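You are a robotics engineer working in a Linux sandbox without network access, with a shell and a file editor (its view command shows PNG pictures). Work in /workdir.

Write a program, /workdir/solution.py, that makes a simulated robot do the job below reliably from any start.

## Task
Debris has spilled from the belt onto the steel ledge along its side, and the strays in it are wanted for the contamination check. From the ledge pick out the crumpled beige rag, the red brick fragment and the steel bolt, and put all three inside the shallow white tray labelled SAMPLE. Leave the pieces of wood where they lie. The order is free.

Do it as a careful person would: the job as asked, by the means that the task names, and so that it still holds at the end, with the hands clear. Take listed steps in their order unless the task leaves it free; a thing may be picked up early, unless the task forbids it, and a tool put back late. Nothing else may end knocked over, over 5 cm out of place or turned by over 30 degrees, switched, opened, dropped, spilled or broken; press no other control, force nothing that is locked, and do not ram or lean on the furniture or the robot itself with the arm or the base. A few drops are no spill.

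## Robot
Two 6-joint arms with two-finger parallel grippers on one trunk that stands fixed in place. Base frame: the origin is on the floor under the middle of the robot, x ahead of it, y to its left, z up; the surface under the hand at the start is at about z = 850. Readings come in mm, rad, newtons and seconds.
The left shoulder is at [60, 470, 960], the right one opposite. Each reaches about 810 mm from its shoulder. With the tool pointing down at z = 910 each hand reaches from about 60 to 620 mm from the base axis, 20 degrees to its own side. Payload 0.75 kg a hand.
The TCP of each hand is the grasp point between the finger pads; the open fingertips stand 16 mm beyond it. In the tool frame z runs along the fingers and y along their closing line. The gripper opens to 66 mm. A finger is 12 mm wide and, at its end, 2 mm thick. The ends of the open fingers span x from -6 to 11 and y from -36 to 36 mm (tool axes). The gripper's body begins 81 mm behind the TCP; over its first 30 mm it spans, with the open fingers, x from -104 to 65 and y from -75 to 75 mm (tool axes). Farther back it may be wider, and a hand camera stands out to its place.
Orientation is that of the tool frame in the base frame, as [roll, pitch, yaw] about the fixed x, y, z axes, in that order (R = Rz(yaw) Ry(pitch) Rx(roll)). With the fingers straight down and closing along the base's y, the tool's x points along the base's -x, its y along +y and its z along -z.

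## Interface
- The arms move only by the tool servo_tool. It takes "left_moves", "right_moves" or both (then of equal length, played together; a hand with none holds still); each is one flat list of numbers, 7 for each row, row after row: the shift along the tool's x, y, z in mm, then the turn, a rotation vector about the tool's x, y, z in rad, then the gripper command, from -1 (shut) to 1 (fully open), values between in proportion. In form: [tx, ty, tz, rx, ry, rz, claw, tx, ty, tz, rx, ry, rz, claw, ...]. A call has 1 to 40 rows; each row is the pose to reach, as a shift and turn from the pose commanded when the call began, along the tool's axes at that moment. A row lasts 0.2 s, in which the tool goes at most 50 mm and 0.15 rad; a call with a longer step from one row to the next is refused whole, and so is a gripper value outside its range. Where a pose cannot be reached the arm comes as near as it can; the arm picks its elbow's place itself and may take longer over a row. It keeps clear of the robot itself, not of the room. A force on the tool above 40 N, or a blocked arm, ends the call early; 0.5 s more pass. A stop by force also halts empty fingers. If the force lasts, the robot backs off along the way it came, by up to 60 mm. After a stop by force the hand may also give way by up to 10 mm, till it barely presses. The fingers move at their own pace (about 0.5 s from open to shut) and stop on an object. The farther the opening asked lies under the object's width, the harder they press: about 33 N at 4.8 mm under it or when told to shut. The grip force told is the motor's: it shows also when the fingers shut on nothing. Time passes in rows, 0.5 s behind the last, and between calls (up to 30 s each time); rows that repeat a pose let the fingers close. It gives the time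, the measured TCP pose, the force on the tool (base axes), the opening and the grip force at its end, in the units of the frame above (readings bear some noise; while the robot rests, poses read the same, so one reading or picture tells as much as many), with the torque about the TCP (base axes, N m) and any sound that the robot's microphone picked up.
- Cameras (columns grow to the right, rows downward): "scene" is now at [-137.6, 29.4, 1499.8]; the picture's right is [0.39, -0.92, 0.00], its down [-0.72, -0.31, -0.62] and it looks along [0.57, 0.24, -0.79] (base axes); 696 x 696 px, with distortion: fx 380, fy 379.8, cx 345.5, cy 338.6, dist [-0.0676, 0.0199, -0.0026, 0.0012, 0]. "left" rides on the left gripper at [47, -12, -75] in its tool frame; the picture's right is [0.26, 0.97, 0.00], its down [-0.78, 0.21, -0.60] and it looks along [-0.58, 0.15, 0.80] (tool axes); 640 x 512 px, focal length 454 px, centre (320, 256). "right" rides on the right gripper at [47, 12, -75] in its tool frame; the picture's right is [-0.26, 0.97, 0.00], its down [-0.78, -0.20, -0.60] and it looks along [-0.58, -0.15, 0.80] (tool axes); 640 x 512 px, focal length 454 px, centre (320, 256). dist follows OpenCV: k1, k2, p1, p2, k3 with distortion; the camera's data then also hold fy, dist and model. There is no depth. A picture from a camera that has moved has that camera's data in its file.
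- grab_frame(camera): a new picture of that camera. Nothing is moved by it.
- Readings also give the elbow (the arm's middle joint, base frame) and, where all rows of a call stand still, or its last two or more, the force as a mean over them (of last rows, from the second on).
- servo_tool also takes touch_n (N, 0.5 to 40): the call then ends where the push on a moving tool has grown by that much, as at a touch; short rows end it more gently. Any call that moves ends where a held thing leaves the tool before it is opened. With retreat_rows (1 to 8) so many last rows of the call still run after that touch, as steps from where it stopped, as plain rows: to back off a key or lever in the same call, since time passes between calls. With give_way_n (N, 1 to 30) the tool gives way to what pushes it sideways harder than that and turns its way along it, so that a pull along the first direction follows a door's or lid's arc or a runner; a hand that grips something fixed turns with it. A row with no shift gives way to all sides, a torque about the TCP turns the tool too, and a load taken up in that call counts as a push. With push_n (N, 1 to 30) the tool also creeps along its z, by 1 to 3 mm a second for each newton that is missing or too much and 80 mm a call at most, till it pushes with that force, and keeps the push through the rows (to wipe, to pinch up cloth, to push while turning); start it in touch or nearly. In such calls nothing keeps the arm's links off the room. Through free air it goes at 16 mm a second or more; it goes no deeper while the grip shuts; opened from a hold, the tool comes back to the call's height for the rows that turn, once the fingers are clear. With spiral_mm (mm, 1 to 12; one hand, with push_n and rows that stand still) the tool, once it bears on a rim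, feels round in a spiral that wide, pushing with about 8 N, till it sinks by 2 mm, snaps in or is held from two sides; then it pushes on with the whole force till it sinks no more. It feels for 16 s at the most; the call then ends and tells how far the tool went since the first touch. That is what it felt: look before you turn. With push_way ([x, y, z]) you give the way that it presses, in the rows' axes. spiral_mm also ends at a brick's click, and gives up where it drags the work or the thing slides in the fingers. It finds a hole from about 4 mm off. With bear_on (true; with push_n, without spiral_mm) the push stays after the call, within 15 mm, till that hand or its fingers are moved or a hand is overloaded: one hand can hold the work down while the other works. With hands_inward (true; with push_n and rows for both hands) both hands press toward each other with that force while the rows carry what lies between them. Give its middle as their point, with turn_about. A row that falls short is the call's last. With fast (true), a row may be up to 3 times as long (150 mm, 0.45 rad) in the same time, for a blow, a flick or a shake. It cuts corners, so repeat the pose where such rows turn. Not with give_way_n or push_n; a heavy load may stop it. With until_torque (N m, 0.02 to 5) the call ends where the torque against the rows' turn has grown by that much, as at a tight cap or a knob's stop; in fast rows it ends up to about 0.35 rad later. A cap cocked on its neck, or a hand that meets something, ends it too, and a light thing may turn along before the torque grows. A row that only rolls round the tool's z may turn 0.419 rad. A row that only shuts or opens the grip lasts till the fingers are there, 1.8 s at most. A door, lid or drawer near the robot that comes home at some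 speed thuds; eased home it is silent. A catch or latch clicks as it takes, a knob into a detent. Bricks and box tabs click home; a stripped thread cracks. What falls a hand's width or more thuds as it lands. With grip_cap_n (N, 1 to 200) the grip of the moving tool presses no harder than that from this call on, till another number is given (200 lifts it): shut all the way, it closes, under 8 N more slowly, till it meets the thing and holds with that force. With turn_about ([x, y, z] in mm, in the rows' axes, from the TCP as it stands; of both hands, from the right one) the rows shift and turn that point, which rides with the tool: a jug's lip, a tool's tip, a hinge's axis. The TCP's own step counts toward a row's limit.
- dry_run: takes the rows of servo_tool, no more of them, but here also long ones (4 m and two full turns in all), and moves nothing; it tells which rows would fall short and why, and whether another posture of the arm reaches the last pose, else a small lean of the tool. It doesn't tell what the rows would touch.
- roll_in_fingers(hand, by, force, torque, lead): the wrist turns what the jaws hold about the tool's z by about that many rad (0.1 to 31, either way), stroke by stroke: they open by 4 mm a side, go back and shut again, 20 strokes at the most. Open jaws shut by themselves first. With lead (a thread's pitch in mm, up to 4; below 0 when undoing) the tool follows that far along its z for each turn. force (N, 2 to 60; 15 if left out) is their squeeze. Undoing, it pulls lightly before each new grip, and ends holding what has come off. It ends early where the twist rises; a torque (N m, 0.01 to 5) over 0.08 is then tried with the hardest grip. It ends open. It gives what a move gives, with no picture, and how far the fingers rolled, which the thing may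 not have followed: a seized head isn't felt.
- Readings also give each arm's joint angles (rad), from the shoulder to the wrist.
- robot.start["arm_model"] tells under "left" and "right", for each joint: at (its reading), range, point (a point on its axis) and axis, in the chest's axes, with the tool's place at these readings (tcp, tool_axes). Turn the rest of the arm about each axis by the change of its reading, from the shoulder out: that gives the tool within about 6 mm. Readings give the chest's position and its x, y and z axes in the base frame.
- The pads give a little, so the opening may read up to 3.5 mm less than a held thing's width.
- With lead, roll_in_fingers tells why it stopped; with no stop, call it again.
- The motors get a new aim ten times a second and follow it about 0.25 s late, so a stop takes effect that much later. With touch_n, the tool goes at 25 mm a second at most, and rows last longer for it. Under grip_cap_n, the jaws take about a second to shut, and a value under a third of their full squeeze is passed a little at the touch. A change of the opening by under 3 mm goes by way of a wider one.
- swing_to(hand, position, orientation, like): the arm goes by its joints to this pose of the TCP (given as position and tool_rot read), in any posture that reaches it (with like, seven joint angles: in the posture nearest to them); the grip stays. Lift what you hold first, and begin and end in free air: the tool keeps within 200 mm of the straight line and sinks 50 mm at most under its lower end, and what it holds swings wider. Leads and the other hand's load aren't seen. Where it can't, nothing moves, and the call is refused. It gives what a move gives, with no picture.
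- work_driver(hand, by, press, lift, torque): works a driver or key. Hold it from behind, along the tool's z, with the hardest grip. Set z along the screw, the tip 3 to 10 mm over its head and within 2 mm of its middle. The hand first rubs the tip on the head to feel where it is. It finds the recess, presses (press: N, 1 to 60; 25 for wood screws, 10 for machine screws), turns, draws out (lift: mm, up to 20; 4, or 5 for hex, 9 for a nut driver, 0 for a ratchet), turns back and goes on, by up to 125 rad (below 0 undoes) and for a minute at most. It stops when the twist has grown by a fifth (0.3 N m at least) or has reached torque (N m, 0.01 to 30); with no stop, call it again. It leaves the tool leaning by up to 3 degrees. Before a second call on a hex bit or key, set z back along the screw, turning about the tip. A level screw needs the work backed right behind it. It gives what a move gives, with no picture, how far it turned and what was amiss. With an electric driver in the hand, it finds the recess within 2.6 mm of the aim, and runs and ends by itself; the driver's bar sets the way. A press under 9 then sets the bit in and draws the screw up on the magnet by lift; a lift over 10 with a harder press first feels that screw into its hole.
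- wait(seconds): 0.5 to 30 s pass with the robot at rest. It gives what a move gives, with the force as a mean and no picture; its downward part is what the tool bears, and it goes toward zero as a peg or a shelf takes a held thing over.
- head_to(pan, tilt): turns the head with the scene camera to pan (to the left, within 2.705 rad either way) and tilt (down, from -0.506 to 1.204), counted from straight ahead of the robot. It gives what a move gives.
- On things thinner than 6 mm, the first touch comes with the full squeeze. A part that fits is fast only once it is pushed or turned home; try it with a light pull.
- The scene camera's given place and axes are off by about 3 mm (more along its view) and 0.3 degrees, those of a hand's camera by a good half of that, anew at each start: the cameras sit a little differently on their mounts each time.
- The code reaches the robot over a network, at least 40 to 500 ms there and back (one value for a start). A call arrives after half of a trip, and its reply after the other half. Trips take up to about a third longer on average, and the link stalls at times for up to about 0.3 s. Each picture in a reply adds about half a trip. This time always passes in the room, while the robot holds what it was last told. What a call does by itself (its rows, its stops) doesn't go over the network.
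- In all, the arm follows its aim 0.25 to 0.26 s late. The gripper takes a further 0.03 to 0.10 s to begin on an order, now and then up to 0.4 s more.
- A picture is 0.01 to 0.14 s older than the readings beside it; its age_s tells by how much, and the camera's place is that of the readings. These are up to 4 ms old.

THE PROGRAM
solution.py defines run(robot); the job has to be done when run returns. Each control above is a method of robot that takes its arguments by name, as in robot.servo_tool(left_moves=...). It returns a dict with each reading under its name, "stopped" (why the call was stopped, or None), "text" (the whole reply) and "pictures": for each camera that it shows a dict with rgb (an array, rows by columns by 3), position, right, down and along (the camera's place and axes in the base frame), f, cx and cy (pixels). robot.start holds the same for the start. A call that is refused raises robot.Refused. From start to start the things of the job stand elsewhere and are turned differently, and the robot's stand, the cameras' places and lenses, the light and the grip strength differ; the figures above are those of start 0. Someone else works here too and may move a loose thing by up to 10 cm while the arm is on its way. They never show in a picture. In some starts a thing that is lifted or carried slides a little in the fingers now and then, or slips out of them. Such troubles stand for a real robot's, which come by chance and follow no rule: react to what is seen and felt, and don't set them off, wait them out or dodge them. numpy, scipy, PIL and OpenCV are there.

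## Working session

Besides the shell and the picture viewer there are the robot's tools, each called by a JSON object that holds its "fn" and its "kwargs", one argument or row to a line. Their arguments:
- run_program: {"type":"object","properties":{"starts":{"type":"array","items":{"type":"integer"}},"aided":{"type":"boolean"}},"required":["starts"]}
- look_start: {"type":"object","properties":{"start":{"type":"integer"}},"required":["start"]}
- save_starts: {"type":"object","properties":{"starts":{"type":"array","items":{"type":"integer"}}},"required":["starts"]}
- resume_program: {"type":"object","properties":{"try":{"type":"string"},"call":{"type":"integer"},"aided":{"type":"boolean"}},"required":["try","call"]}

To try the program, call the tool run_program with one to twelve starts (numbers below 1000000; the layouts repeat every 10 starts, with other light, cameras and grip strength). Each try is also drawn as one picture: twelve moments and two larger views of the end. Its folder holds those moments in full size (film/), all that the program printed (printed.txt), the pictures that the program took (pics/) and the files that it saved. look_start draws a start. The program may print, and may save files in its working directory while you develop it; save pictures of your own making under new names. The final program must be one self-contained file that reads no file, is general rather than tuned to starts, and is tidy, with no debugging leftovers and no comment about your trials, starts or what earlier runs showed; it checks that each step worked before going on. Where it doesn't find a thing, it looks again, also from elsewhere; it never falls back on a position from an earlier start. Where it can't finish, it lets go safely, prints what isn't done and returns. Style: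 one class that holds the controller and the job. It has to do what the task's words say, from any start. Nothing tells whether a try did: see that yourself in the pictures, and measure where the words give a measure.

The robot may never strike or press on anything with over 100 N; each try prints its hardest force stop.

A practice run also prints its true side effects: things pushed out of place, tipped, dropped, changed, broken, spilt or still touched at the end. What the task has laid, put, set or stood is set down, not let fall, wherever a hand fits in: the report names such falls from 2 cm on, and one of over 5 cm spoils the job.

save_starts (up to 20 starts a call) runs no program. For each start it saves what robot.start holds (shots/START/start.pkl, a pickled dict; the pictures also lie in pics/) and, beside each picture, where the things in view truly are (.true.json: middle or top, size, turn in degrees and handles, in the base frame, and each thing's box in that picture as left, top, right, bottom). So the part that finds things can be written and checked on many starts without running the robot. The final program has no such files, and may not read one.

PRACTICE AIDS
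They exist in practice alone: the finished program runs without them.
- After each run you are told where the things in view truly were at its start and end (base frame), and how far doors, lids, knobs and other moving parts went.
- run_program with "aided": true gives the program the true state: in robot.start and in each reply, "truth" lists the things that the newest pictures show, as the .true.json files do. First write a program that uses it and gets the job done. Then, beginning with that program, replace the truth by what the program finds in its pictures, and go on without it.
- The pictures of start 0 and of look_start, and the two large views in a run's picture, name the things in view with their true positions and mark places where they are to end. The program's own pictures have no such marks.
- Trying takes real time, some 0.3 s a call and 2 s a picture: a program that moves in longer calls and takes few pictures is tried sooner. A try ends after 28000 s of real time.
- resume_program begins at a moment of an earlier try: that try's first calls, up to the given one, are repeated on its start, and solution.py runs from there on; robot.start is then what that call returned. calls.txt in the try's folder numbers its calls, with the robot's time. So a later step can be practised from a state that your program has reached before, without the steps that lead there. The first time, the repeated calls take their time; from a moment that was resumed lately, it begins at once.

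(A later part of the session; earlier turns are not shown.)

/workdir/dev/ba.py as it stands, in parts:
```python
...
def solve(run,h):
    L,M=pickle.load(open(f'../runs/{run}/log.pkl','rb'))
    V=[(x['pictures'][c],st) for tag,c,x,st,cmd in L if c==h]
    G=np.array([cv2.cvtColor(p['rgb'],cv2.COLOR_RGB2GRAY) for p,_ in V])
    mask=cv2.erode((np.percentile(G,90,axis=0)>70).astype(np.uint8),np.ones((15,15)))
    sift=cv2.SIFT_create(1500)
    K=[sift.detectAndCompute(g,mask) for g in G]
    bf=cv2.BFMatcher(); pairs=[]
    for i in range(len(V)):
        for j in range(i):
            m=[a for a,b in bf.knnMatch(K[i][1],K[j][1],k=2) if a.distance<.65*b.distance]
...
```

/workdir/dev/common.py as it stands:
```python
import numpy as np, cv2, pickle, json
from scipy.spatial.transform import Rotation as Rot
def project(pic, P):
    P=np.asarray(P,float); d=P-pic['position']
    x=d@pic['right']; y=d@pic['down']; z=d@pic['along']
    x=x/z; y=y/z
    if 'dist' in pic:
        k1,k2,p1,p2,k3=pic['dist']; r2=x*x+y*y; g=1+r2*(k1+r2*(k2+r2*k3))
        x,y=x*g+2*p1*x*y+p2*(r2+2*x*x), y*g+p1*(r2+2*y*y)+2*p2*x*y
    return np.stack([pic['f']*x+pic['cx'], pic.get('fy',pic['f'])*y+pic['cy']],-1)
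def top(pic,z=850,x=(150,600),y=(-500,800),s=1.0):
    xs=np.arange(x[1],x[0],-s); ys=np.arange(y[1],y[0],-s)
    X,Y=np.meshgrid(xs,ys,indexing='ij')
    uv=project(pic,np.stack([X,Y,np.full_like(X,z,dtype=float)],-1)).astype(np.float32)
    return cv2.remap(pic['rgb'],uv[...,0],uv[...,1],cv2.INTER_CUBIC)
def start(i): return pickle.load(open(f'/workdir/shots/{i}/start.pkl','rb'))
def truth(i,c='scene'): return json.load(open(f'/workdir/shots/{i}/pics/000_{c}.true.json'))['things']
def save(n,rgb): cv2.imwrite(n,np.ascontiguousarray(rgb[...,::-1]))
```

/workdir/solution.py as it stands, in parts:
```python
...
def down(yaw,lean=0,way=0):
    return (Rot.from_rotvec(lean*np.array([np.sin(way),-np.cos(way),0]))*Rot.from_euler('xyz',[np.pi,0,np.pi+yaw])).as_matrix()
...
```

View /tmp/a.png

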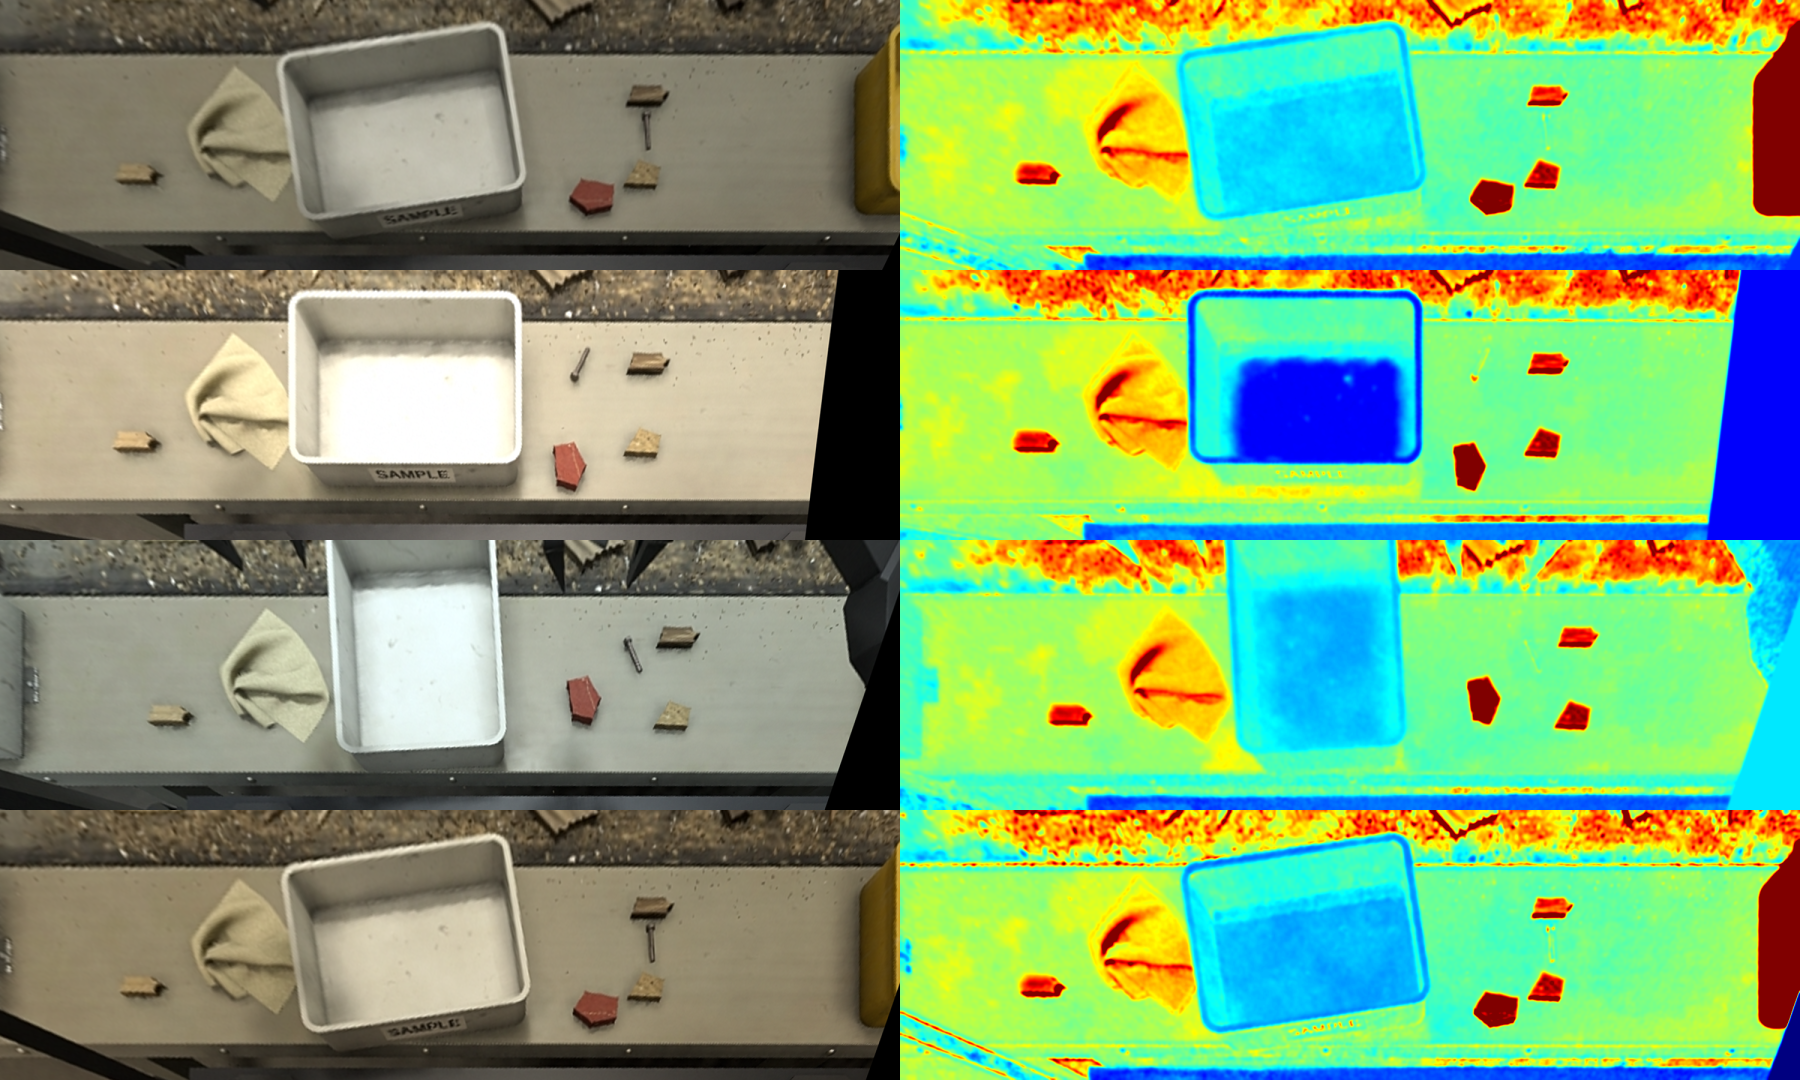

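```bash
cd /workdir/dev; cat > p0_head.py <<'EOF'
"""Picks the brick fragment, the bolt and the rag off the ledge and sets them down in the white tray.

Lengths are in mm and angles in rad, in the base frame. A "read" pose is one that the motors tell;
a "true" pose is corrected by the joint offsets, which the program measures with its cameras.
"""
from itertools import combinations, product
from types import SimpleNamespace as Record

import cv2
import numpy as np
from scipy.optimize import least_squares, minimize
from scipy.spatial.transform import Rotation

SIDES = {"right": -1, "left": 1}
JOINTS = [0, 1, 3, 4, 5, 6]  # the third entry of the readings is no joint on these arms
UP = np.array([0.0, 0.0, 1.0])

LEDGE_Z = 850.0
FLOOR_Z = LEDGE_Z + 4  # inside the tray
RIM_Z = LEDGE_Z + 75
CARRY_Z = RIM_Z + 28  # the lowest point of a travelling hand and its load
TRAY_HALF = np.array([165.0, 120.0])
TRAY_CORNER = 26.0
TRAY_WALL = 16.0  # from the rim's outer edge to the edge of the floor
HEIGHTS = {"brick": 19.0, "bolt": 10.0, "rag": 12.0}
BOLT_HALF = np.array([28.0, 4.5])

FULL_OPENING = 66.0
TIP = 16.0
# Sections of a finger in the tool frame: z, least x, greatest x, thickness.
FINGER = np.array([[16, -6, 8, 3], [8, -7, 11, 6], [0, -9, 13, 9], [-10, -12, 15, 13], [-20, -16, 18, 17],
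                   [-30, -19, 20, 22], [-40, -23, 24, 26], [-50, -27, 30, 28], [-60, -29, 30, 28],
                   [-75, -24, 24, 28]], float)
# The undersides of the finger rail and of the two cameras in the tool frame.
BODY = np.array([*product((-33, 0, 33), (-76, -38, 0, 38, 76), [-80]), *product((38, 65), (-24, 24), [-66]),
                 *product((-110, -70), (-24, 24), [-90])], float)

# Pictures are redrawn from above on this map: one cell a millimetre, rows along x, columns along y.
MAP_ORIGIN = np.array([120.0, -750.0])
MAP_SHAPE = (620, 1700)


def turn(axis, angle):
    return Rotation.from_rotvec(np.multiply.outer(angle, axis)).as_matrix()


def apply(axes, vector):
    return (axes @ np.asarray(vector)[..., None])[..., 0]


def length(vector):
    return np.linalg.norm(vector, axis=-1)


def unit(vector):
    return vector / length(vector)[..., None]


def flat_turn(angle):
    return turn(UP, angle)[..., :2, :2]


def at_height(xy, z):
    xy = np.asarray(xy, float)
    return np.concatenate([xy, np.broadcast_to(z, xy.shape[:-1])[..., None]], -1)


def angle_about(axis, start, end):
    """The turn about the axis that brings the one vector into the other's plane."""
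    along = (axis * start).sum(-1) * (axis * end).sum(-1)
    return np.arctan2((np.cross(start, end) * axis).sum(-1), (start * end).sum(-1) - along)


def tool_axes(yaw, lean=(0.0, 0.0)):
    """Axes of a tool that points down, turned by yaw, its tip swung out by the level vector lean."""
    swing = Rotation.from_rotvec(np.cross(at_height(lean, 0.0), UP)).as_matrix()
    return swing @ turn(UP, yaw) @ np.diag([-1.0, 1.0, -1.0])


def hand_points(opening):
    """Points on the two fingers and under the hand's body, in the tool frame."""
    fingers = [[x, side * (opening / 2 + out), z] for side in (-1, 1) for z, least, greatest, thick in FINGER
               for x in (least, greatest) for out in (0, thick)]
    return np.vstack([fingers, BODY])


def disk(size):
    return cv2.getStructuringElement(cv2.MORPH_ELLIPSE, (size, size))


def morph(mask, operation, size):
    return cv2.morphologyEx(mask.astype(np.uint8), operation, disk(size)) > 0


def blobs(mask):
    count, labels, stats, _ = cv2.connectedComponentsWithStats(mask.astype(np.uint8))
    return [labels == k for k in range(1, count) if stats[k, cv2.CC_STAT_AREA] > 300]


def sample(layer, xy):
    """The values of a map layer at places on the map."""
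    cell = np.rint(xy - MAP_ORIGIN).astype(int)
    return layer[cell[..., 0].clip(0, MAP_SHAPE[0] - 1), cell[..., 1].clip(0, MAP_SHAPE[1] - 1)]


def places(mask):
    return np.argwhere(mask) + MAP_ORIGIN


def hull_mask(xy):
    """The map cells within the convex hull of some places."""
    corners = cv2.convexHull(np.rint(xy - MAP_ORIGIN)[:, ::-1].astype(np.int32))
    return cv2.fillConvexPoly(np.zeros(MAP_SHAPE, np.uint8), corners, 1) > 0


def distance_to(mask):
    return cv2.distanceTransform((~mask).astype(np.uint8), cv2.DIST_L2, 5).clip(0, 500)


class Setback(Exception):
    """A step did not work out; the thing is looked for and tried anew."""


class StrayPicker:
    """Drives the arms and the cameras, and does the job with them."""

    def __init__(self, robot):
        self.robot = robot
        self.state = robot.start
        self.arms = {hand: self.make_arm(hand) for hand in SIDES}
        self.mounts = {camera: np.zeros(6) for camera in ("scene", *SIDES)}
        self.ledge_colour = {}
        self.ledge = None
        self.ledge_x = None
        self.tray = None
        self.clutter = np.zeros(MAP_SHAPE, bool)
        self.things = {}
        self.delivered = {}

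EOF
cat > p1_kin.py <<'EOF'
    # ---------------------------------------------------------------- kinematics

    def make_arm(self, hand):
        model = self.robot.start["arm_model"][hand]
        chest = np.array(self.state["chest position"])
        at, limits, point, axis = (np.array(model[key])[JOINTS] for key in ("at", "range", "point", "axis"))
        tool = Rotation.from_matrix(np.array(model["tool_axes"]).T).as_matrix()
        return Record(at=at, limits=limits, point=point + chest, axis=unit(axis), tool=tool,
                      tcp=np.array(model["tcp"]) + chest, offsets=np.zeros(6), lag=np.zeros((2, 6)),
                      command=self.read_pose(hand), claw=1.0, load=None)

    def forward(self, hand, joints):
        arm = self.arms[hand]
        axes, shift = np.eye(3), np.zeros(3)
        for i in range(6):
            step = turn(arm.axis[i], joints[..., i] - arm.at[i])
            shift = shift + apply(axes, arm.point[i] - step @ arm.point[i])
            axes = axes @ step
        return axes @ arm.tcp + shift, axes @ arm.tool

    def inverse(self, hand, position, axes):
        """The joint angles for a pose, with the elbow up and the wrist bent down."""
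        arm = self.arms[hand]
        shoulder, elbow, wrist = arm.point[[1, 2, 4]]
        upper, fore, pointing = elbow - shoulder, wrist - elbow, arm.tool[:, 2]
        reach = position - apply(axes, arm.tool.T @ (arm.tcp - wrist)) - shoulder
        swing = angle_about(arm.axis[0], wrist - shoulder, reach)
        reach = apply(turn(arm.axis[0], -swing), reach)
        cosine = (length(reach) ** 2 - upper @ upper - fore @ fore) / (2 * length(upper) * length(fore))
        bend = np.arccos(cosine.clip(-1, 1)) - angle_about(arm.axis[2], upper, fore)
        lift = angle_about(arm.axis[1], upper + turn(arm.axis[2], bend) @ fore, reach)
        carried = turn(arm.axis[0], swing) @ turn(arm.axis[1], lift) @ turn(arm.axis[2], bend)
        rest = np.swapaxes(carried, -1, -2) @ axes
        twist = angle_about(arm.axis[3], pointing, rest[..., 2])
        rest = turn(arm.axis[3], -twist) @ rest
        tilt = angle_about(arm.axis[4], pointing, rest[..., 2])
        roll = angle_about(arm.axis[5], arm.tool[:, 0], (turn(arm.axis[4], -tilt) @ rest)[..., 0])
        joints = arm.at + np.stack([swing, lift, bend, twist, tilt, roll], -1)
        return (joints + np.pi) % (2 * np.pi) - np.pi

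    def read_pose(self, hand):
        axes = Rotation.from_euler("xyz", self.state[hand + "_tool_rot"]).as_matrix()
        return np.array(self.state[hand + "_position"]), axes

    def joints(self, hand):
        return self.inverse(hand, *self.read_pose(hand))

    def pose(self, hand):
        return self.forward(hand, self.joints(hand) + self.arms[hand].offsets)

    def joints_for(self, hand, position, axes):
        return self.inverse(hand, position, axes) - self.arms[hand].offsets

    def reaches(self, hand, position, axes):
        """Whether true poses can be taken with room to the joints' ends and the elbow still bent."""
        joints, limits = self.joints_for(hand, position, axes), self.arms[hand].limits
        within = ((joints > limits[:, 0] + 0.12) & (joints < limits[:, 1] - 0.12)).all(-1)
        return within & (joints[..., 2] > 0.62) & (joints[..., 4] > 0.3) & (abs(joints[..., 3]) < 1.2)

    # ---------------------------------------------------------------- motion

    def opening(self, hand):
        return self.state[hand + "_opening"]

    def play(self, hand, positions, axes, **options):
        """Sends read poses as rows; returns why the call was stopped, if it was."""
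        arm = self.arms[hand]
        origin, frame = arm.command
        rows = np.column_stack([(positions - origin) @ frame, Rotation.from_matrix(frame.T @ axes).as_rotvec(),
                                np.full(len(positions), arm.claw)])
        self.state = self.robot.servo_tool(**{hand + "_moves": rows.ravel().tolist()}, **options)
        arm.command = positions[-1], axes[-1]
        return self.state["stopped"]

    def move(self, hand, position, axes, pace=35.0):
        """Goes along a line to a true pose. Each joint is aimed beyond its goal by the lag of its friction."""
        arm = self.arms[hand]
        before, start = self.joints(hand), self.inverse(hand, *arm.command)
        goal = self.joints_for(hand, position, axes)
        rising = goal > before
        aim = np.where(abs(goal - before) > 0.0015, goal + np.where(rising, *arm.lag), start)
        (origin, frame), (end, end_frame) = arm.command, self.forward(hand, aim)
        count = int(max(length(end - origin) / pace, abs(aim - start).max() / 0.07) * 1.2) + 3
        share = np.interp(np.arange(1, count + 1), [0, 1, count - 2, count - 1, count],
                          [0, 0.5, count - 2.5, count - 2.1, count - 2])[:, None] / (count - 2)
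        path = self.inverse(hand, origin + share * (end - origin), frame + share[..., None] * (end_frame - frame))
        path[:, 5] = start[5] + share[:, 0] * (aim[5] - start[5])
        positions, frames = self.forward(hand, path)
        for first in range(0, count, 24):
            stopped = self.play(hand, positions[first:first + 24], frames[first:first + 24])
            if stopped:
                arm.command = self.read_pose(hand)
                raise Setback(stopped)
        after = self.joints(hand)
        moved = np.flatnonzero((after - before) * np.where(rising, 1, -1) > 0.002)
        arm.lag[np.where(rising, 0, 1)[moved], moved] = (aim - after)[moved].clip(-0.05, 0.05)

    def settle(self, hand, position, axes, within=1.3):
        """Moves to a true pose and corrects by the readings till the tool stands over it."""
        for _ in range(5):
            self.move(hand, position, axes)
            miss = self.pose(hand)[0] - position
            if length(miss[:2]) < within and abs(miss[2]) < 3 * within:
                return

    def lower(self, hand, z, force=4.0):
        """Sinks till something bears the tool at about the true height z; returns how far above z it stopped."""
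        arm = self.arms[hand]
        for _ in range(5):
            origin, frame = arm.command
            height = self.pose(hand)[0][2]
            depth = max(height - z, 0) + 18
            steps = np.linspace(0, depth, int(depth / 4) + 2)[1:40]
            if self.play(hand, origin - np.outer(steps, UP), np.tile(frame, (len(steps), 1, 1)), touch_n=force):
                arm.command = at_height(origin[:2], self.read_pose(hand)[0][2]), frame
            left = self.pose(hand)[0][2] - z
            if left < 3.5 or (height - z - left < 0.7 and force > 6):
                break
            force += 2
        return left

    def grip(self, hand, opening):
        """Sets the fingers' opening; at 0 they shut with their full squeeze."""
        arm = self.arms[hand]
        arm.claw = float(np.clip(2 * opening / FULL_OPENING - 1, -1, 1))
        self.play(hand, np.tile(arm.command[0], (2, 1)), np.tile(arm.command[1], (2, 1, 1)))

    def lowest(self, hand, axes):
        """How far the hand or its load hangs below the TCP."""
        arm = self.arms[hand]
        points = hand_points(self.opening(hand))
        if arm.load is not None:
            points = np.vstack([points, arm.load.points])
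        return -(axes[..., 2, :] @ points.T).min(-1)

    def rise(self, hand):
        """Goes straight up till the hand and its load are clear of the tray's rim."""
        position, axes = self.pose(hand)
        z = CARRY_Z + self.lowest(hand, axes)
        if position[2] < z - 8:
            self.move(hand, at_height(position[:2], z), axes, pace=20.0)

    def park(self, hand):
        """Takes the hand out of the head camera's way; there its commanded pose is set anew."""
        arm = self.arms[hand]
        position, axes = arm.point[1] + [230, 0, 150], tool_axes(0.0)
        if length(self.read_pose(hand)[0] - position) < 25:
            return
        self.rise(hand)
        self.move(hand, *self.forward(hand, self.inverse(hand, position, axes) + arm.offsets))
        self.state = self.robot.swing_to(hand=hand, position=position.tolist(), orientation=[np.pi, 0.0, np.pi],
                                         like=self.state[hand + "_joint angles"])
        arm.command = position, axes

EOF
cat > p2_cam.py <<'EOF'
    # ---------------------------------------------------------------- cameras

    def shoot(self, camera):
        picture = self.robot.grab_frame(camera=camera)["pictures"][camera]
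        return self.make_view(camera, picture)

    def make_view(self, camera, picture):
        """A picture with its camera's data and the mask of what the camera's own fingers leave free."""
        axes = np.column_stack([picture[key] for key in ("right", "down", "along")])
        view = Record(camera=camera, rgb=picture["rgb"], free=np.ones(picture["rgb"].shape[:2], np.uint8),
                      given=(np.array(picture["position"]), Rotation.from_matrix(axes).as_matrix()),
                      focal=np.array([picture["f"], picture.get("fy", picture["f"])]),
                      centre=np.array([picture["cx"], picture["cy"]]),
                      dist=np.array(picture.get("dist", np.zeros(5)), float))
        if camera in SIDES:
            view.joints = self.joints(camera)
            view.position, view.axes = view.given
            tcp, frame = self.read_pose(camera)
            for finger in np.split(hand_points(self.opening(camera))[:-len(BODY)], 2):
                pixels, ahead = self.project(view, tcp + finger @ frame.T)
                cv2.fillConvexPoly(view.free, cv2.convexHull(pixels[ahead].astype(np.int32)), 0)
            dark = cv2.cvtColor(view.rgb, cv2.COLOR_RGB2GRAY) < 75
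            finger = morph(view.free == 0, cv2.MORPH_DILATE, 31) & morph(dark, cv2.MORPH_OPEN, 9)
            finger |= morph(view.free == 0, cv2.MORPH_ERODE, 31)
            view.free = (~morph(finger, cv2.MORPH_DILATE, 13)).astype(np.uint8)
        self.locate(view)
        return view

    def locate(self, view):
        """Gives a view its camera's true place and axes."""
        position, axes = view.given
        if view.camera in SIDES:
            both = view.joints + [np.zeros(6), self.arms[view.camera].offsets]
            (read, true), (read_axes, true_axes) = self.forward(view.camera, both)
            change = true_axes @ read_axes.T
            position, axes = true + change @ (position - read), change @ axes
        mount = self.mounts[view.camera]
        view.position = position + axes @ mount[:3]
        view.axes = axes @ Rotation.from_rotvec(mount[3:]).as_matrix()

    @staticmethod
    def project(view, points):
        """The pixels of points, and whether they lie ahead of the camera."""
        seen = (points - view.position) @ view.axes
        x, y = (seen[..., k] / np.maximum(seen[..., 2], 1e-3) for k in (0, 1))
        k1, k2, p1, p2, k3 = view.dist
        r2 = np.minimum(x * x + y * y, 4)
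        gain = 1 + r2 * (k1 + r2 * (k2 + r2 * k3))
        bent = [x * gain + 2 * p1 * x * y + p2 * (r2 + 2 * x * x), y * gain + p1 * (r2 + 2 * y * y) + 2 * p2 * x * y]
        return np.stack(bent, -1) * view.focal + view.centre, seen[..., 2] > 5

    def from_above(self, view, z):
        """The picture drawn on the map as if all lay at the height z, and the cells that it shows."""
        cells = np.stack(np.indices(MAP_SHAPE), -1) + MAP_ORIGIN
        pixels, ahead = self.project(view, at_height(cells, z))
        pixels = pixels.clip(-10, 2000).astype(np.float32)
        rgb = cv2.remap(view.rgb, pixels, None, cv2.INTER_CUBIC, borderMode=cv2.BORDER_REPLICATE)
        return rgb, (cv2.remap(view.free, pixels, None, cv2.INTER_NEAREST) > 0) & ahead

    @staticmethod
    def cast(view, xy, z):
        """Where places at the height z appear on the ledge, as seen from the camera."""
        foot, eye = view.position[:2], view.position[2]
        return foot + (xy - foot) * (eye - LEDGE_Z) / max(eye - z, 10)

    def raised(self, view, layer, z):
        """A layer drawn for the ledge's height, redrawn for the height z."""
        origin, step = self.cast(view, MAP_ORIGIN + [[0, 0], [1, 1]], z) - MAP_ORIGIN
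        scale = step[0] - origin[0]
        warp = np.array([[scale, 0, origin[1]], [0, scale, origin[0]]])
        return cv2.warpAffine(layer.astype(np.float32), warp, MAP_SHAPE[::-1], flags=cv2.WARP_INVERSE_MAP + 1)

    def footprint(self, view, mask, height):
        """The ground plan of upright things of a height, from their outline in a view."""
        return mask & (self.raised(view, mask, LEDGE_Z + height) > 0.5)

    def look_ahead(self, y=None):
        """A picture from the head, turned to a place along the ledge."""
        if y is not None:
            self.state = self.robot.head_to(pan=float(np.arctan2(y, 560)), tilt=0.86)
        return self.shoot("scene")

    # ---------------------------------------------------------------- calibration

    def calibrate(self, scene):
        """Measures the joints' offsets and the cameras' seats from pictures of the debris on the belt."""
        views = [scene]
        for hand, side in SIDES.items():
            for ahead, inward, above, yaw in ((330, 40, 130, 0.45), (260, 220, 130, -0.3), (370, 250, 40, 0.0),
                                              (310, 390, 40, 0.3), (240, 410, 100, -0.35), (340, 120, 40, -0.5)):
                position = self.arms[hand].point[1] + [ahead, -side * inward, above]
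                self.move(hand, position, tool_axes(-side * yaw))
                views.append(self.shoot(hand))
            self.park(hand)
        self.adjust(views, *self.match(views))
        return views

    @staticmethod
    def features(view):
        """Key points of a view as directions in its camera's frame, with their descriptors."""
        zoom = 2 if view.camera == "scene" else 1
        grey, free = (cv2.resize(image, None, fx=zoom, fy=zoom, interpolation=cv2.INTER_CUBIC)
                      for image in (cv2.cvtColor(view.rgb, cv2.COLOR_RGB2GRAY), view.free))
        points, descriptors = cv2.SIFT_create(2000 * zoom ** 2).detectAndCompute(grey, morph(free, cv2.MORPH_ERODE, 9)
                                                                                 .astype(np.uint8))
        if len(points) < 10:
            return np.zeros((0, 3)), None
        pixels = (np.array([point.pt for point in points]) + 0.25) / zoom
        flat = cv2.undistortPoints((pixels - view.centre) / view.focal, np.eye(3), view.dist)[:, 0]
        return unit(at_height(flat, 1.0)), descriptors

    def match(self, views):
        """Features seen in two views: for each the two views' numbers and the two directions."""
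        found = [self.features(view) for view in views]
        numbers, directions = [], []
        for pair in combinations(range(len(views)), 2):
            (rays_a, codes_a), (rays_b, codes_b) = (found[k] for k in pair)
            if codes_a is None or codes_b is None:
                continue
            good = sorted((best.distance / other.distance, best.trainIdx, best.queryIdx)
                          for best, other in cv2.BFMatcher().knnMatch(codes_b, codes_a, k=2)
                          if best.distance < 0.72 * other.distance)
            rays = np.array([[rays_a[a], rays_b[b]] for _, a, b in good]).reshape(-1, 2, 3)
            spots = []
            for end, k in enumerate(pair):
                way = rays[:, end] @ views[k].axes.T
                spots.append(views[k].position + way * (LEDGE_Z - views[k].position[2]) / np.minimum(way[:, 2:], -0.01))
            near = (length(spots[0] - spots[1]) < 160) & (spots[0][:, 0] < 1000)
            if near.sum() >= 8:
                directions += list(rays[near][:70])
                numbers += [pair] * len(rays[near][:70])
        return np.array(numbers, int).reshape(-1, 2), np.array(directions).reshape(-1, 2, 3)

    def adjust(self, views, numbers, directions):
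        """Finds the offsets and seats with which the two rays of each feature meet."""
        spread = np.concatenate([np.radians([1.5, 0.3, 0.4, 3.5, 3.0, 4.0] * 2), [3, 3, 4], np.radians([0.3] * 3),
                                 *[[1.7, 1.7, 2.0], np.radians([0.17] * 3)] * 2])
        noise = np.array([0.0012 if view.camera == "scene" else 0.0008 for view in views])[numbers]

        def misses(guess, tolerance):
            parts = (guess * spread).reshape(5, 6)
            for hand, offsets in zip(SIDES, parts):
                self.arms[hand].offsets = offsets
            self.mounts = dict(zip(self.mounts, parts[2:]))
            for view in views:
                self.locate(view)
            eyes = np.array([view.position for view in views])[numbers]
            rays = apply(np.array([view.axes for view in views])[numbers], directions)
            normal = np.cross(rays[:, 0], rays[:, 1])
            ranges = (eyes[..., 2] - LEDGE_Z) / np.maximum(-rays[..., 2], 0.2)
            gap = ((eyes[:, 1] - eyes[:, 0]) * unit(normal)).sum(-1) / length(ranges * noise)
            depth = (np.cross(eyes[:, 1] - eyes[:, 0], rays[:, 1]) * normal).sum(-1) / length(normal) ** 2
            height = eyes[:, 0, 2] + depth * rays[:, 0, 2] - LEDGE_Z - 1
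            height *= length(normal) / (length(ranges * noise) + length(normal))
            softened = [np.sign(miss) * tolerance * np.sqrt(np.log1p((miss / tolerance) ** 2)) for miss in (gap, height)]
            return np.concatenate([0.5 * softened[0], 0.1 * softened[1], guess])

        guess = np.zeros(len(spread))
        for tolerance in (30, 6, 1):
            guess = least_squares(misses, guess, args=(tolerance,), max_nfev=15).x
        return misses(guess, 1)

EOF
cat > p3_see.py <<'EOF'
    # ---------------------------------------------------------------- finding things

    def find_ledge(self, views):
        """The ledge is the bright band between the two darkest steps across it; its colour is each camera's grey."""
        rgb, shown = self.from_above(views[0], LEDGE_Z)
        profile = np.log(np.median(rgb.mean(-1)[:, shown[100:450].all(0)], axis=1) + 8)
        step = profile[10:] - profile[:-10]
        far = 250 + np.argmin(step[250:480]) + 5
        level = np.median(profile[far - 150:far - 10])
        near = np.flatnonzero(profile[:far - 150] < level - 0.2).max(initial=0)
        self.ledge_x = MAP_ORIGIN[0] + np.array([near + 3, far - 2])
        self.ledge = np.zeros(MAP_SHAPE, bool)
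        self.ledge[near + 3:far - 2] = True
        colours = {}
        for view in views:
            rgb, shown = self.from_above(view, LEDGE_Z)
            colours.setdefault(view.camera, []).append(rgb[shown & self.ledge & ~self.tray_mask(view)])
        for camera, cells in colours.items():
            logs = np.log(np.vstack(cells)[::7] + 8.0)
            self.ledge_colour[camera] = np.median(logs - logs[:, 1:2], axis=0) + np.median(logs[:, 1])

    @staticmethod
    def tray_outline(inset, tray=(0.0, 0.0, 0.0)):
        """Evenly spaced places that lie by inset within the rim's outer edge."""
        straight, radius = TRAY_HALF - TRAY_CORNER, TRAY_CORNER - inset
        arc = np.linspace(0, np.pi / 2, 6)[1:-1]
        quarter = np.vstack([[[straight[0] + radius, y] for y in np.arange(3, straight[1], 6)],
                             straight + radius * np.column_stack([np.cos(arc), np.sin(arc)]),
                             [[x, straight[1] + radius] for x in np.arange(3, straight[0], 6)]])
        outline = np.vstack([quarter * signs for signs in product((-1, 1), repeat=2)])
        return outline @ flat_turn(tray[2]).T + tray[:2]

    def outside_tray(self, xy):
        """How far places lie outside the rim's outer edge; below zero inside it."""
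        beyond = abs((xy - self.tray[:2]) @ flat_turn(self.tray[2])) - (TRAY_HALF - TRAY_CORNER)
        return length(np.maximum(beyond, 0)) + np.minimum(beyond.max(-1), 0) - TRAY_CORNER

    def tray_mask(self, view):
        """The cells of a view that the tray covers."""
        outline = self.tray_outline(-4, self.tray)
        return hull_mask(np.vstack([outline, self.cast(view, outline, RIM_Z)]))

    def find_tray(self, view):
        """Fits the rim, a white ring that is brighter than what lies beside it; tells whether it was there."""
        rgb, shown = self.from_above(view, RIM_Z)
        white = np.log(cv2.GaussianBlur(rgb.min(-1).astype(np.float32), (0, 0), 1.2) + 8)
        white[~shown] = np.nan
        rings = np.array([self.tray_outline(inset) for inset in (-5, 4, 13)])

        def fit(trays):
            xy = apply(flat_turn(trays[..., 2])[..., None, None, :, :], rings) + trays[..., None, None, :2]
            outer, rim, inner = np.moveaxis(sample(white, xy), -2, 0)
            gain = (rim - outer).clip(-0.1, 0.3) + (rim - inner).clip(-0.1, 0.3)
            return np.nan_to_num(np.where(rim - np.maximum(outer, inner) > -0.05, gain, 0)).mean(-1)

        coarse = cv2.resize(np.nan_to_num(white, nan=4.0), None, fx=0.25, fy=0.25, interpolation=cv2.INTER_AREA)
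        ridge = cv2.morphologyEx(coarse, cv2.MORPH_TOPHAT, disk(5)).clip(0, 0.25)
        seeds = []
        for yaw in np.radians(np.arange(0, 180, 2)):
            kernel = np.zeros((105, 105), np.float32)
            kernel[tuple(np.rint(self.tray_outline(4, (0, 0, yaw)) / 4 + 52).astype(int).T)] = 1
            votes = cv2.filter2D(ridge, -1, kernel / kernel.sum(), borderType=cv2.BORDER_CONSTANT)[:100]
            seeds.append([*(np.array(np.unravel_index(votes.argmax(), votes.shape)) * 4 + 1.5 + MAP_ORIGIN), yaw])
        tray = np.array(seeds)[fit(np.array(seeds)).argmax()]
        for step in (2.0, 1.0, 0.5):
            trays = tray + np.array(list(product(range(-2, 3), repeat=3))) * [step, step, step / 200]
            tray = trays[fit(trays).argmax()]
        self.fit_ = fit(tray)
        if fit(tray) < 0.16:
            return False
        self.tray = tray
        return True

    def read_view(self, view):
        """Adds to a view its map layers: where it shows ledge or tray floor, and its colours against the ledge's."""
        rgb, shown = self.from_above(view, LEDGE_Z)
        logs = np.log(cv2.GaussianBlur(rgb.astype(np.float32), (0, 0), 0.8) + 8) - self.ledge_colour[view.camera]
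        red, green, blue = np.moveaxis(logs.astype(np.float32), -1, 0)
        shown &= ~morph(morph(logs.max(-1) < -0.85, cv2.MORPH_OPEN, 17), cv2.MORPH_DILATE, 9)
        opening = self.cast(view, self.tray_outline(12, self.tray), RIM_Z)
        view.in_tray = shown & hull_mask(opening)
        view.on_ledge = shown & self.ledge & ~self.tray_mask(view)
        view.usable = view.on_ledge | view.in_tray
        view.shown = shown
        view.red = red - green + 0.5 * (blue - green) > 0.3
        view.yellow = green - blue
        view.brown = red - blue
        view.bright = green
        view.dark = cv2.morphologyEx(np.where(view.usable, green, -3), cv2.MORPH_BLACKHAT, disk(23)) * view.usable
        coloured = morph(view.on_ledge & (view.brown > 0.17) & ~morph(view.red, cv2.MORPH_DILATE, 7), cv2.MORPH_OPEN, 7)
        fresh = morph(view.on_ledge, cv2.MORPH_ERODE, 9)
        self.clutter[fresh] = self.footprint(view, coloured, 10)[fresh]
        return view

    def make_thing(self, name, mask, **more):
        cells = places(mask)
        centre = cells.mean(0)
        return Record(name=name, mask=mask, cells=cells, centre=centre, in_tray=self.outside_tray(centre) < 0, **more)

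    def find_brick(self, view):
        """The brick is the red patch of its size on the ledge or in the tray."""
        red = morph(morph(view.red & view.shown, cv2.MORPH_CLOSE, 7), cv2.MORPH_OPEN, 5)
        found = [blob for blob in blobs(red) if (blob & view.usable).sum() > 0.4 * blob.sum() and blob.sum() < 6000]
        if not found:
            return None
        blob = max(found, key=np.sum)
        plan = self.footprint(view, blob, HEIGHTS["brick"] - 2)
        whole = not (morph(blob, cv2.MORPH_DILATE, 5) & ~view.shown).any()
        return self.make_thing("brick", plan if plan.sum() > 200 else blob, whole=whole)

    def find_bolt(self, view):
        """The bolt is the dark, colourless bar of its length with nothing alongside it."""
        z = LEDGE_Z + HEIGHTS["bolt"] / 2
        tinted = (morph(view.brown > 0.17, cv2.MORPH_OPEN, 9) | view.red) & view.usable
        dark = self.raised(view, np.where(tinted, -0.3, view.dark.clip(0, 0.6)), z)
        dark = cv2.GaussianBlur(dark, (0, 0), 1.2)
        foreign = self.raised(view, np.where(tinted, 0.6, view.dark.clip(0, 0.6)), z)
        centres = places(dark[::2, ::2] > 0.18) * 2 - MAP_ORIGIN
        if not len(centres):
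            return None
        core = np.array([[[x, 0] for x in np.linspace(first, first + 9, 4)] for first in (-23, -11, 2, 14)])
        flanks = np.array([[[x, y] for x in np.linspace(-20, 20, 9)] for y in (-13, 13)])
        ends = np.array([[[x * sign, 0] for x in (35, 38, 41)] for sign in (-1, 1)])
        best = (-1, None, None)
        for yaw in np.radians(np.arange(0, 180, 4)):
            on, beside, beyond = (sample(layer, centres[:, None, None] + shape @ flat_turn(yaw).T).mean(-1)
                                  for layer, shape in ((dark, core), (foreign, flanks), (dark, ends)))
            score = (on.min(-1) + on.mean(-1)) / 2 - beside.mean(-1) - 0.7 * beyond.clip(0).max(-1)
            best = max(best, (score.max(), tuple(centres[score.argmax()]), yaw))
        score, centre, yaw = best
        self.bolt_ = score
        if score < 0.2:
            return None
        box = np.array(list(product((-1, 1), repeat=2)))
        for _ in range(3):
            cells = places(hull_mask(centre + box * [34, 8] @ flat_turn(yaw).T) & (dark > 0.15))
            axis = np.linalg.eigh(np.cov(cells.T))[1][:, 1]
            along = (cells - cells.mean(0)) @ axis
            centre, yaw = cells.mean(0) + axis * np.percentile(along, [2, 98]).mean(), np.arctan2(axis[1], axis[0])
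        return self.make_thing("bolt", hull_mask(centre + box * BOLT_HALF @ flat_turn(yaw).T), yaw=yaw, whole=True)

    def find_rag(self, view):
        """The rag is the large patch that is a little yellower than the ledge."""
        yellow = cv2.GaussianBlur(view.yellow, (0, 0), 2)
        around = view.shown & (self.ledge | self.tray_mask(view))
        mask = morph(morph(around & (yellow > 0.075) & ~view.red, cv2.MORPH_OPEN, 13), cv2.MORPH_CLOSE, 9)
        found = [blob for blob in blobs(mask) if blob.sum() > 4000 and 0.085 < np.median(yellow[blob]) < 0.3]
        if not found:
            return None
        return self.make_thing("rag", self.raised(view, max(found, key=np.sum), LEDGE_Z + HEIGHTS["rag"]) > 0.5)

    def find(self, name, view):
        thing = {"brick": self.find_brick, "bolt": self.find_bolt, "rag": self.find_rag}[name](view)
        if thing is not None:
            self.things[name] = thing
        return thing

EOF
cat > off.py <<'EOF'
from common import *
import types,glob,time
def load():
    m=types.ModuleType('m'); exec(compile(''.join(open(f).read() for f in sorted(glob.glob('/workdir/dev/p[0-9]_*.py'))),'main','exec'),m.__dict__); return m
M=load()
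def picker(st): return M.StrayPicker(types.SimpleNamespace(start=st))
EOF
cat > t_see.py <<'EOF'
from off import *
import sys
E=[]
for i in range(int(sys.argv[1]),int(sys.argv[2])):
    st=start(i); c=picker(st); T={t['name']:t for k in ('left','right','scene') for t in truth(i,k)}
    if i==0:
        rng=np.random.default_rng(0); q=c.arms['left'].at+rng.uniform(-.5,.5,(100,6))*[1,1,1,1,.5,4]
        print('ik',abs(c.inverse('left',*c.forward('left',q))-q).max(0).round(4), (c.joints('left')-np.array(st['left_joint angles'])[M.JOINTS]).round(4))
    t0=time.time()
    v=c.make_view('scene',st['pictures']['scene']); ok=c.find_tray(v); t1=time.time()
    c.find_ledge([v]); c.read_view(v)
    out=f"{i} ledge {c.ledge_x} tray {c.fit_:.2f} {(c.tray[:2]-T['sample tray']['centre'][:2]).round()} {(np.degrees(c.tray[2])-T['sample tray']['yaw']+90)%180-90:.1f}"
    for n,k in (('brick','brick fragment'),('bolt','steel bolt'),('rag','rag')):
        th=c.find(n,v)
        out+=f" | {n} "+('NONE' if th is None else f"{(th.centre-T[k]['centre'][:2]).round()} {len(th.cells)}")
        if n=='bolt': out+=f" {c.bolt_:.2f}"+(f" {(np.degrees(th.yaw)-T[k]['yaw']+90)%180-90:.0f}" if th else '')
    print(out,f'{t1-t0:.1f} {time.time()-t1:.1f}')
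EOF
python3 t_see.py 0 20
```

```text
ik [0.0008 0.0003 0.0005 0.0011 0.0012 0.0006] [ 0.0012 -0.0002 -0.0005  0.0005  0.0005  0.0016]
0 ledge [222. 511.] tray 0.28 [-8. 52.] -90.0 | brick [10.  4.] 2222 | bolt [4. 3.] 603 0.48 1 | rag [7. 5.] 10636 0.7 0.9
1 ledge [207. 493.] tray 0.35 [-8. -4.] -0.1 | brick [-10.   5.] 2219 | bolt [-11.   7.] 583 0.54 -3 | rag [-10.  -1.] 9727 0.6 0.9
2 ledge [217. 507.] tray 0.33 [-28. -54.] 89.1 | brick [-0. -2.] 2254 | bolt [-2.  3.] 572 0.54 -2 | rag [7. 6.] 7874 0.6 0.8
3 ledge [220. 508.] tray 0.29 [-15.  48.] 89.0 | brick [6. 1.] 2163 | bolt [-2. -2.] 580 0.57 0 | rag [9. 3.] 8197 0.7 0.8
4 ledge [213. 502.] tray 0.30 [  6. -10.] 0.3 | brick [ 1. -0.] 2118 | bolt [-33. 489.] 540 0.43 -82 | rag [5. 3.] 7372 0.6 0.9
5 ledge [210. 498.] tray 0.27 [-34. -51.] 89.1 | brick [-5.  3.] 2170 | bolt [-9.  7.] 571 0.55 -1 | rag [-11.  -3.] 14735 0.6 0.7
6 ledge [210. 498.] tray 0.31 [-1. 12.] -0.3 | brick [-4.  5.] 2145 | bolt [-3. 11.] 575 0.40 -2 | rag [-5. 11.] 9300 0.6 0.8
7 ledge [213. 502.] tray 0.30 [ 6. -4.] -0.4 | brick [-2.  4.] 2183 | bolt [-3.  4.] 546 0.52 -1 | rag [-11.   7.] 10115 0.6 0.6
8 ledge [218. 508.] tray 0.30 [10. -7.] -0.7 | brick [ 5. -2.] 2155 | bolt [3. 0.] 563 0.53 -1 | rag [-30. -11.] 7402 0.5 0.6
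9 ledge [216. 507.] tray 0.30 [ 7. 14.] -0.1 | brick [ 2. 11.] 2135 | bolt [-2. 12.] 578 0.55 -1 | rag [ 6. 12.] 9110 0.5 0.6
10 ledge [216. 503.] tray 0.32 [4. 2.] 0.6 | brick [ 3. -2.] 2179 | bolt [-4. -4.] 586 0.52 -1 | rag [6. 2.] 6916 0.5 0.6
11 ledge [208. 494.] tray 0.30 [-45. -54.] -88.7 | brick [-8.  0.] 2217 | bolt [-8.  3.] 583 0.53 -3 | rag [-6. -1.] 7315 0.5 0.6
12 ledge [214. 503.] tray 0.34 [-32. -54.] 89.1 | brick [-2. -3.] 2247 | bolt [-4.  2.] 549 0.56 -1 | rag [8. 5.] 6037 0.5 0.6
13 ledge [220. 510.] tray 0.31 [10. -6.] 0.6 | brick [10.  4.] 2108 | bolt [4. 0.] 580 0.56 1 | rag [13.  7.] 7569 0.5 0.6
14 ledge [225. 517.] tray 0.31 [18. -6.] 0.4 | brick [13.  4.] 2268 | bolt [-25. 447.] 543 0.47 -78 | rag [18. 14.] 7355 0.5 0.6
15 ledge [214. 504.] tray 0.31 [ 8. -6.] -0.4 | brick [-2. -2.] 2271 | bolt [-5.  1.] 561 0.56 -3 | rag [-6. -8.] 8487 0.5 0.6
16 ledge [218. 511.] tray 0.32 [12. -8.] -0.1 | brick [ 6. -4.] 2159 | bolt [ 6. -1.] 570 0.43 -3 | rag [9. 8.] 7655 0.5 0.8
17 ledge [212. 502.] tray 0.30 [ 6. -6.] -0.4 | brick [-4.  1.] 2191 | bolt [-5.  1.] 560 0.46 -1 | rag [ 7. 13.] 6542 0.5 0.5
18 ledge [216. 503.] tray 0.30 [  6. -12.] -0.0 | brick [ 3. -8.] 2197 | bolt [ 2. -5.] 542 0.52 -0 | rag NONE 0.5 0.6
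19 ledge [217. 503.] tray 0.32 [2. 6.] 0.1 | brick [6. 4.] 2194 | bolt [2. 5.] 548 0.52 -2 | rag [7. 0.] 9180 0.5 0.6
```

```bash
cd /workdir/dev; cat > t2.py <<'EOF'
from off import *
rows=[]
for i in (1,18):
    st=start(i); c=picker(st); T={t['name']:t for k in ('left','right','scene') for t in truth(i,k)}
    v=c.make_view('scene',st['pictures']['scene'])
    c.tray=np.array([*T['sample tray']['centre'][:2],np.radians(T['sample tray']['yaw'])])
    rgb,_=c.from_above(v,925)
    for p in c.tray_outline(0,c.tray): rgb[tuple(np.rint(p-M.MAP_ORIGIN).astype(int))]=(255,0,0)
    j=int(c.tray[1]+750); rows.append(cv2.resize(rgb[50:410,j-210:j+210][::-1,::-1],None,fx=2,fy=2,interpolation=cv2.INTER_NEAREST))
save('/tmp/a.png',np.hstack(rows))
# colour stats of rag against ledge
A=[];B=[]
for i in range(0,60):
    st=start(i); c=picker(st); T={t['name']:t for k in ('left','right','scene') for t in truth(i,k)}
    v=c.make_view('scene',st['pictures']['scene'])
    c.tray=np.array([*T['sample tray']['centre'][:2],np.radians(T['sample tray']['yaw'])])
    c.find_ledge([v]); rgb,sh=c.from_above(v,855)
    l=np.log(cv2.GaussianBlur(rgb.astype(np.float32),(0,0),2)+8)-c.ledge_colour['scene']
    rag=M.hull_mask(np.array(T['rag']['corners'])[:,:2]); tm=M.morph(c.tray_mask(v),cv2.MORPH_DILATE,31)
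    inn=M.morph(rag,cv2.MORPH_ERODE,25)&~tm; out=M.morph(rag,cv2.MORPH_DILATE,181)&~M.morph(rag,cv2.MORPH_DILATE,71)&~tm&M.morph(c.ledge,cv2.MORPH_ERODE,15)
    A.append(l[inn][::20]);B.append(l[out][::20])
    if i<20:
      f=lambda x:x[:,1]-x[:,2]; g=lambda x:x[:,0]-x[:,1]
      print(i,'rag G-B',np.percentile(f(A[-1]),[5,50]).round(3),'R-G',np.median(g(A[-1])).round(3),'G',np.median(A[-1][:,1]).round(2),'ledge',np.percentile(f(B[-1]),[50,95]).round(3),np.median(g(B[-1])).round(3),np.median(B[-1][:,1]).round(2))
A=np.vstack(A);B=np.vstack(B); w=np.linalg.solve(np.cov(A.T)+np.cov(B.T),A.mean(0)-B.mean(0)); w/=-w[2]; print(w,np.percentile(A@w,[1,5,50]),np.percentile(B@w,[50,95,99]))
EOF
python3 t2.py
```

```text
0 rag G-B [0.065 0.076] R-G 0.014 G 0.1 ledge [0.01  0.031] 0.005 -0.02
1 rag G-B [0.062 0.076] R-G 0.01 G 0.11 ledge [0.01  0.035] 0.002 -0.02
2 rag G-B [0.055 0.069] R-G 0.01 G 0.17 ledge [0.007 0.032] 0.002 0.0
3 rag G-B [0.06  0.072] R-G 0.018 G 0.15 ledge [0.011 0.036] 0.007 -0.0
4 rag G-B [0.062 0.075] R-G 0.014 G 0.15 ledge [0.01  0.036] 0.004 -0.01
5 rag G-B [0.068 0.082] R-G 0.014 G 0.06 ledge [0.02  0.037] 0.006 -0.01
6 rag G-B [0.059 0.072] R-G 0.015 G 0.17 ledge [0.012 0.04 ] 0.004 -0.01
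7 rag G-B [0.053 0.077] R-G 0.015 G 0.05 ledge [0.008 0.029] 0.004 -0.01
8 rag G-B [0.057 0.083] R-G 0.014 G 0.02 ledge [0.012 0.032] 0.005 0.0
9 rag G-B [0.064 0.075] R-G 0.015 G 0.17 ledge [0.014 0.041] 0.004 -0.02
10 rag G-B [0.056 0.069] R-G 0.012 G 0.16 ledge [0.006 0.031] 0.003 -0.0
11 rag G-B [0.049 0.066] R-G 0.012 G 0.19 ledge [0.009 0.033] 0.003 0.01
12 rag G-B [0.05  0.064] R-G 0.012 G 0.18 ledge [0.006 0.032] 0.003 0.02
13 rag G-B [0.063 0.075] R-G 0.011 G 0.16 ledge [0.008 0.031] 0.005 0.0
14 rag G-B [0.048 0.064] R-G 0.012 G 0.17 ledge [0.009 0.034] 0.003 0.0
15 rag G-B [0.057 0.071] R-G 0.012 G 0.12 ledge [0.006 0.032] 0.002 0.02
16 rag G-B [0.054 0.069] R-G 0.012 G 0.14 ledge [0.009 0.036] 0.002 0.0
17 rag G-B [0.062 0.073] R-G 0.013 G 0.18 ledge [0.006 0.031] 0.005 0.01
18 rag G-B [0.069 0.082] R-G 0.015 G 0.14 ledge [0.007 0.034] 0.004 -0.01
19 rag G-B [0.067 0.076] R-G 0.016 G 0.16 ledge [0.008 0.04 ] 0.006 -0.0
[-0.18369228  1.33455081 -1.        ] [0.04517049 0.06201767 0.09497656] [0.00766837 0.03467704 0.04433439]
```

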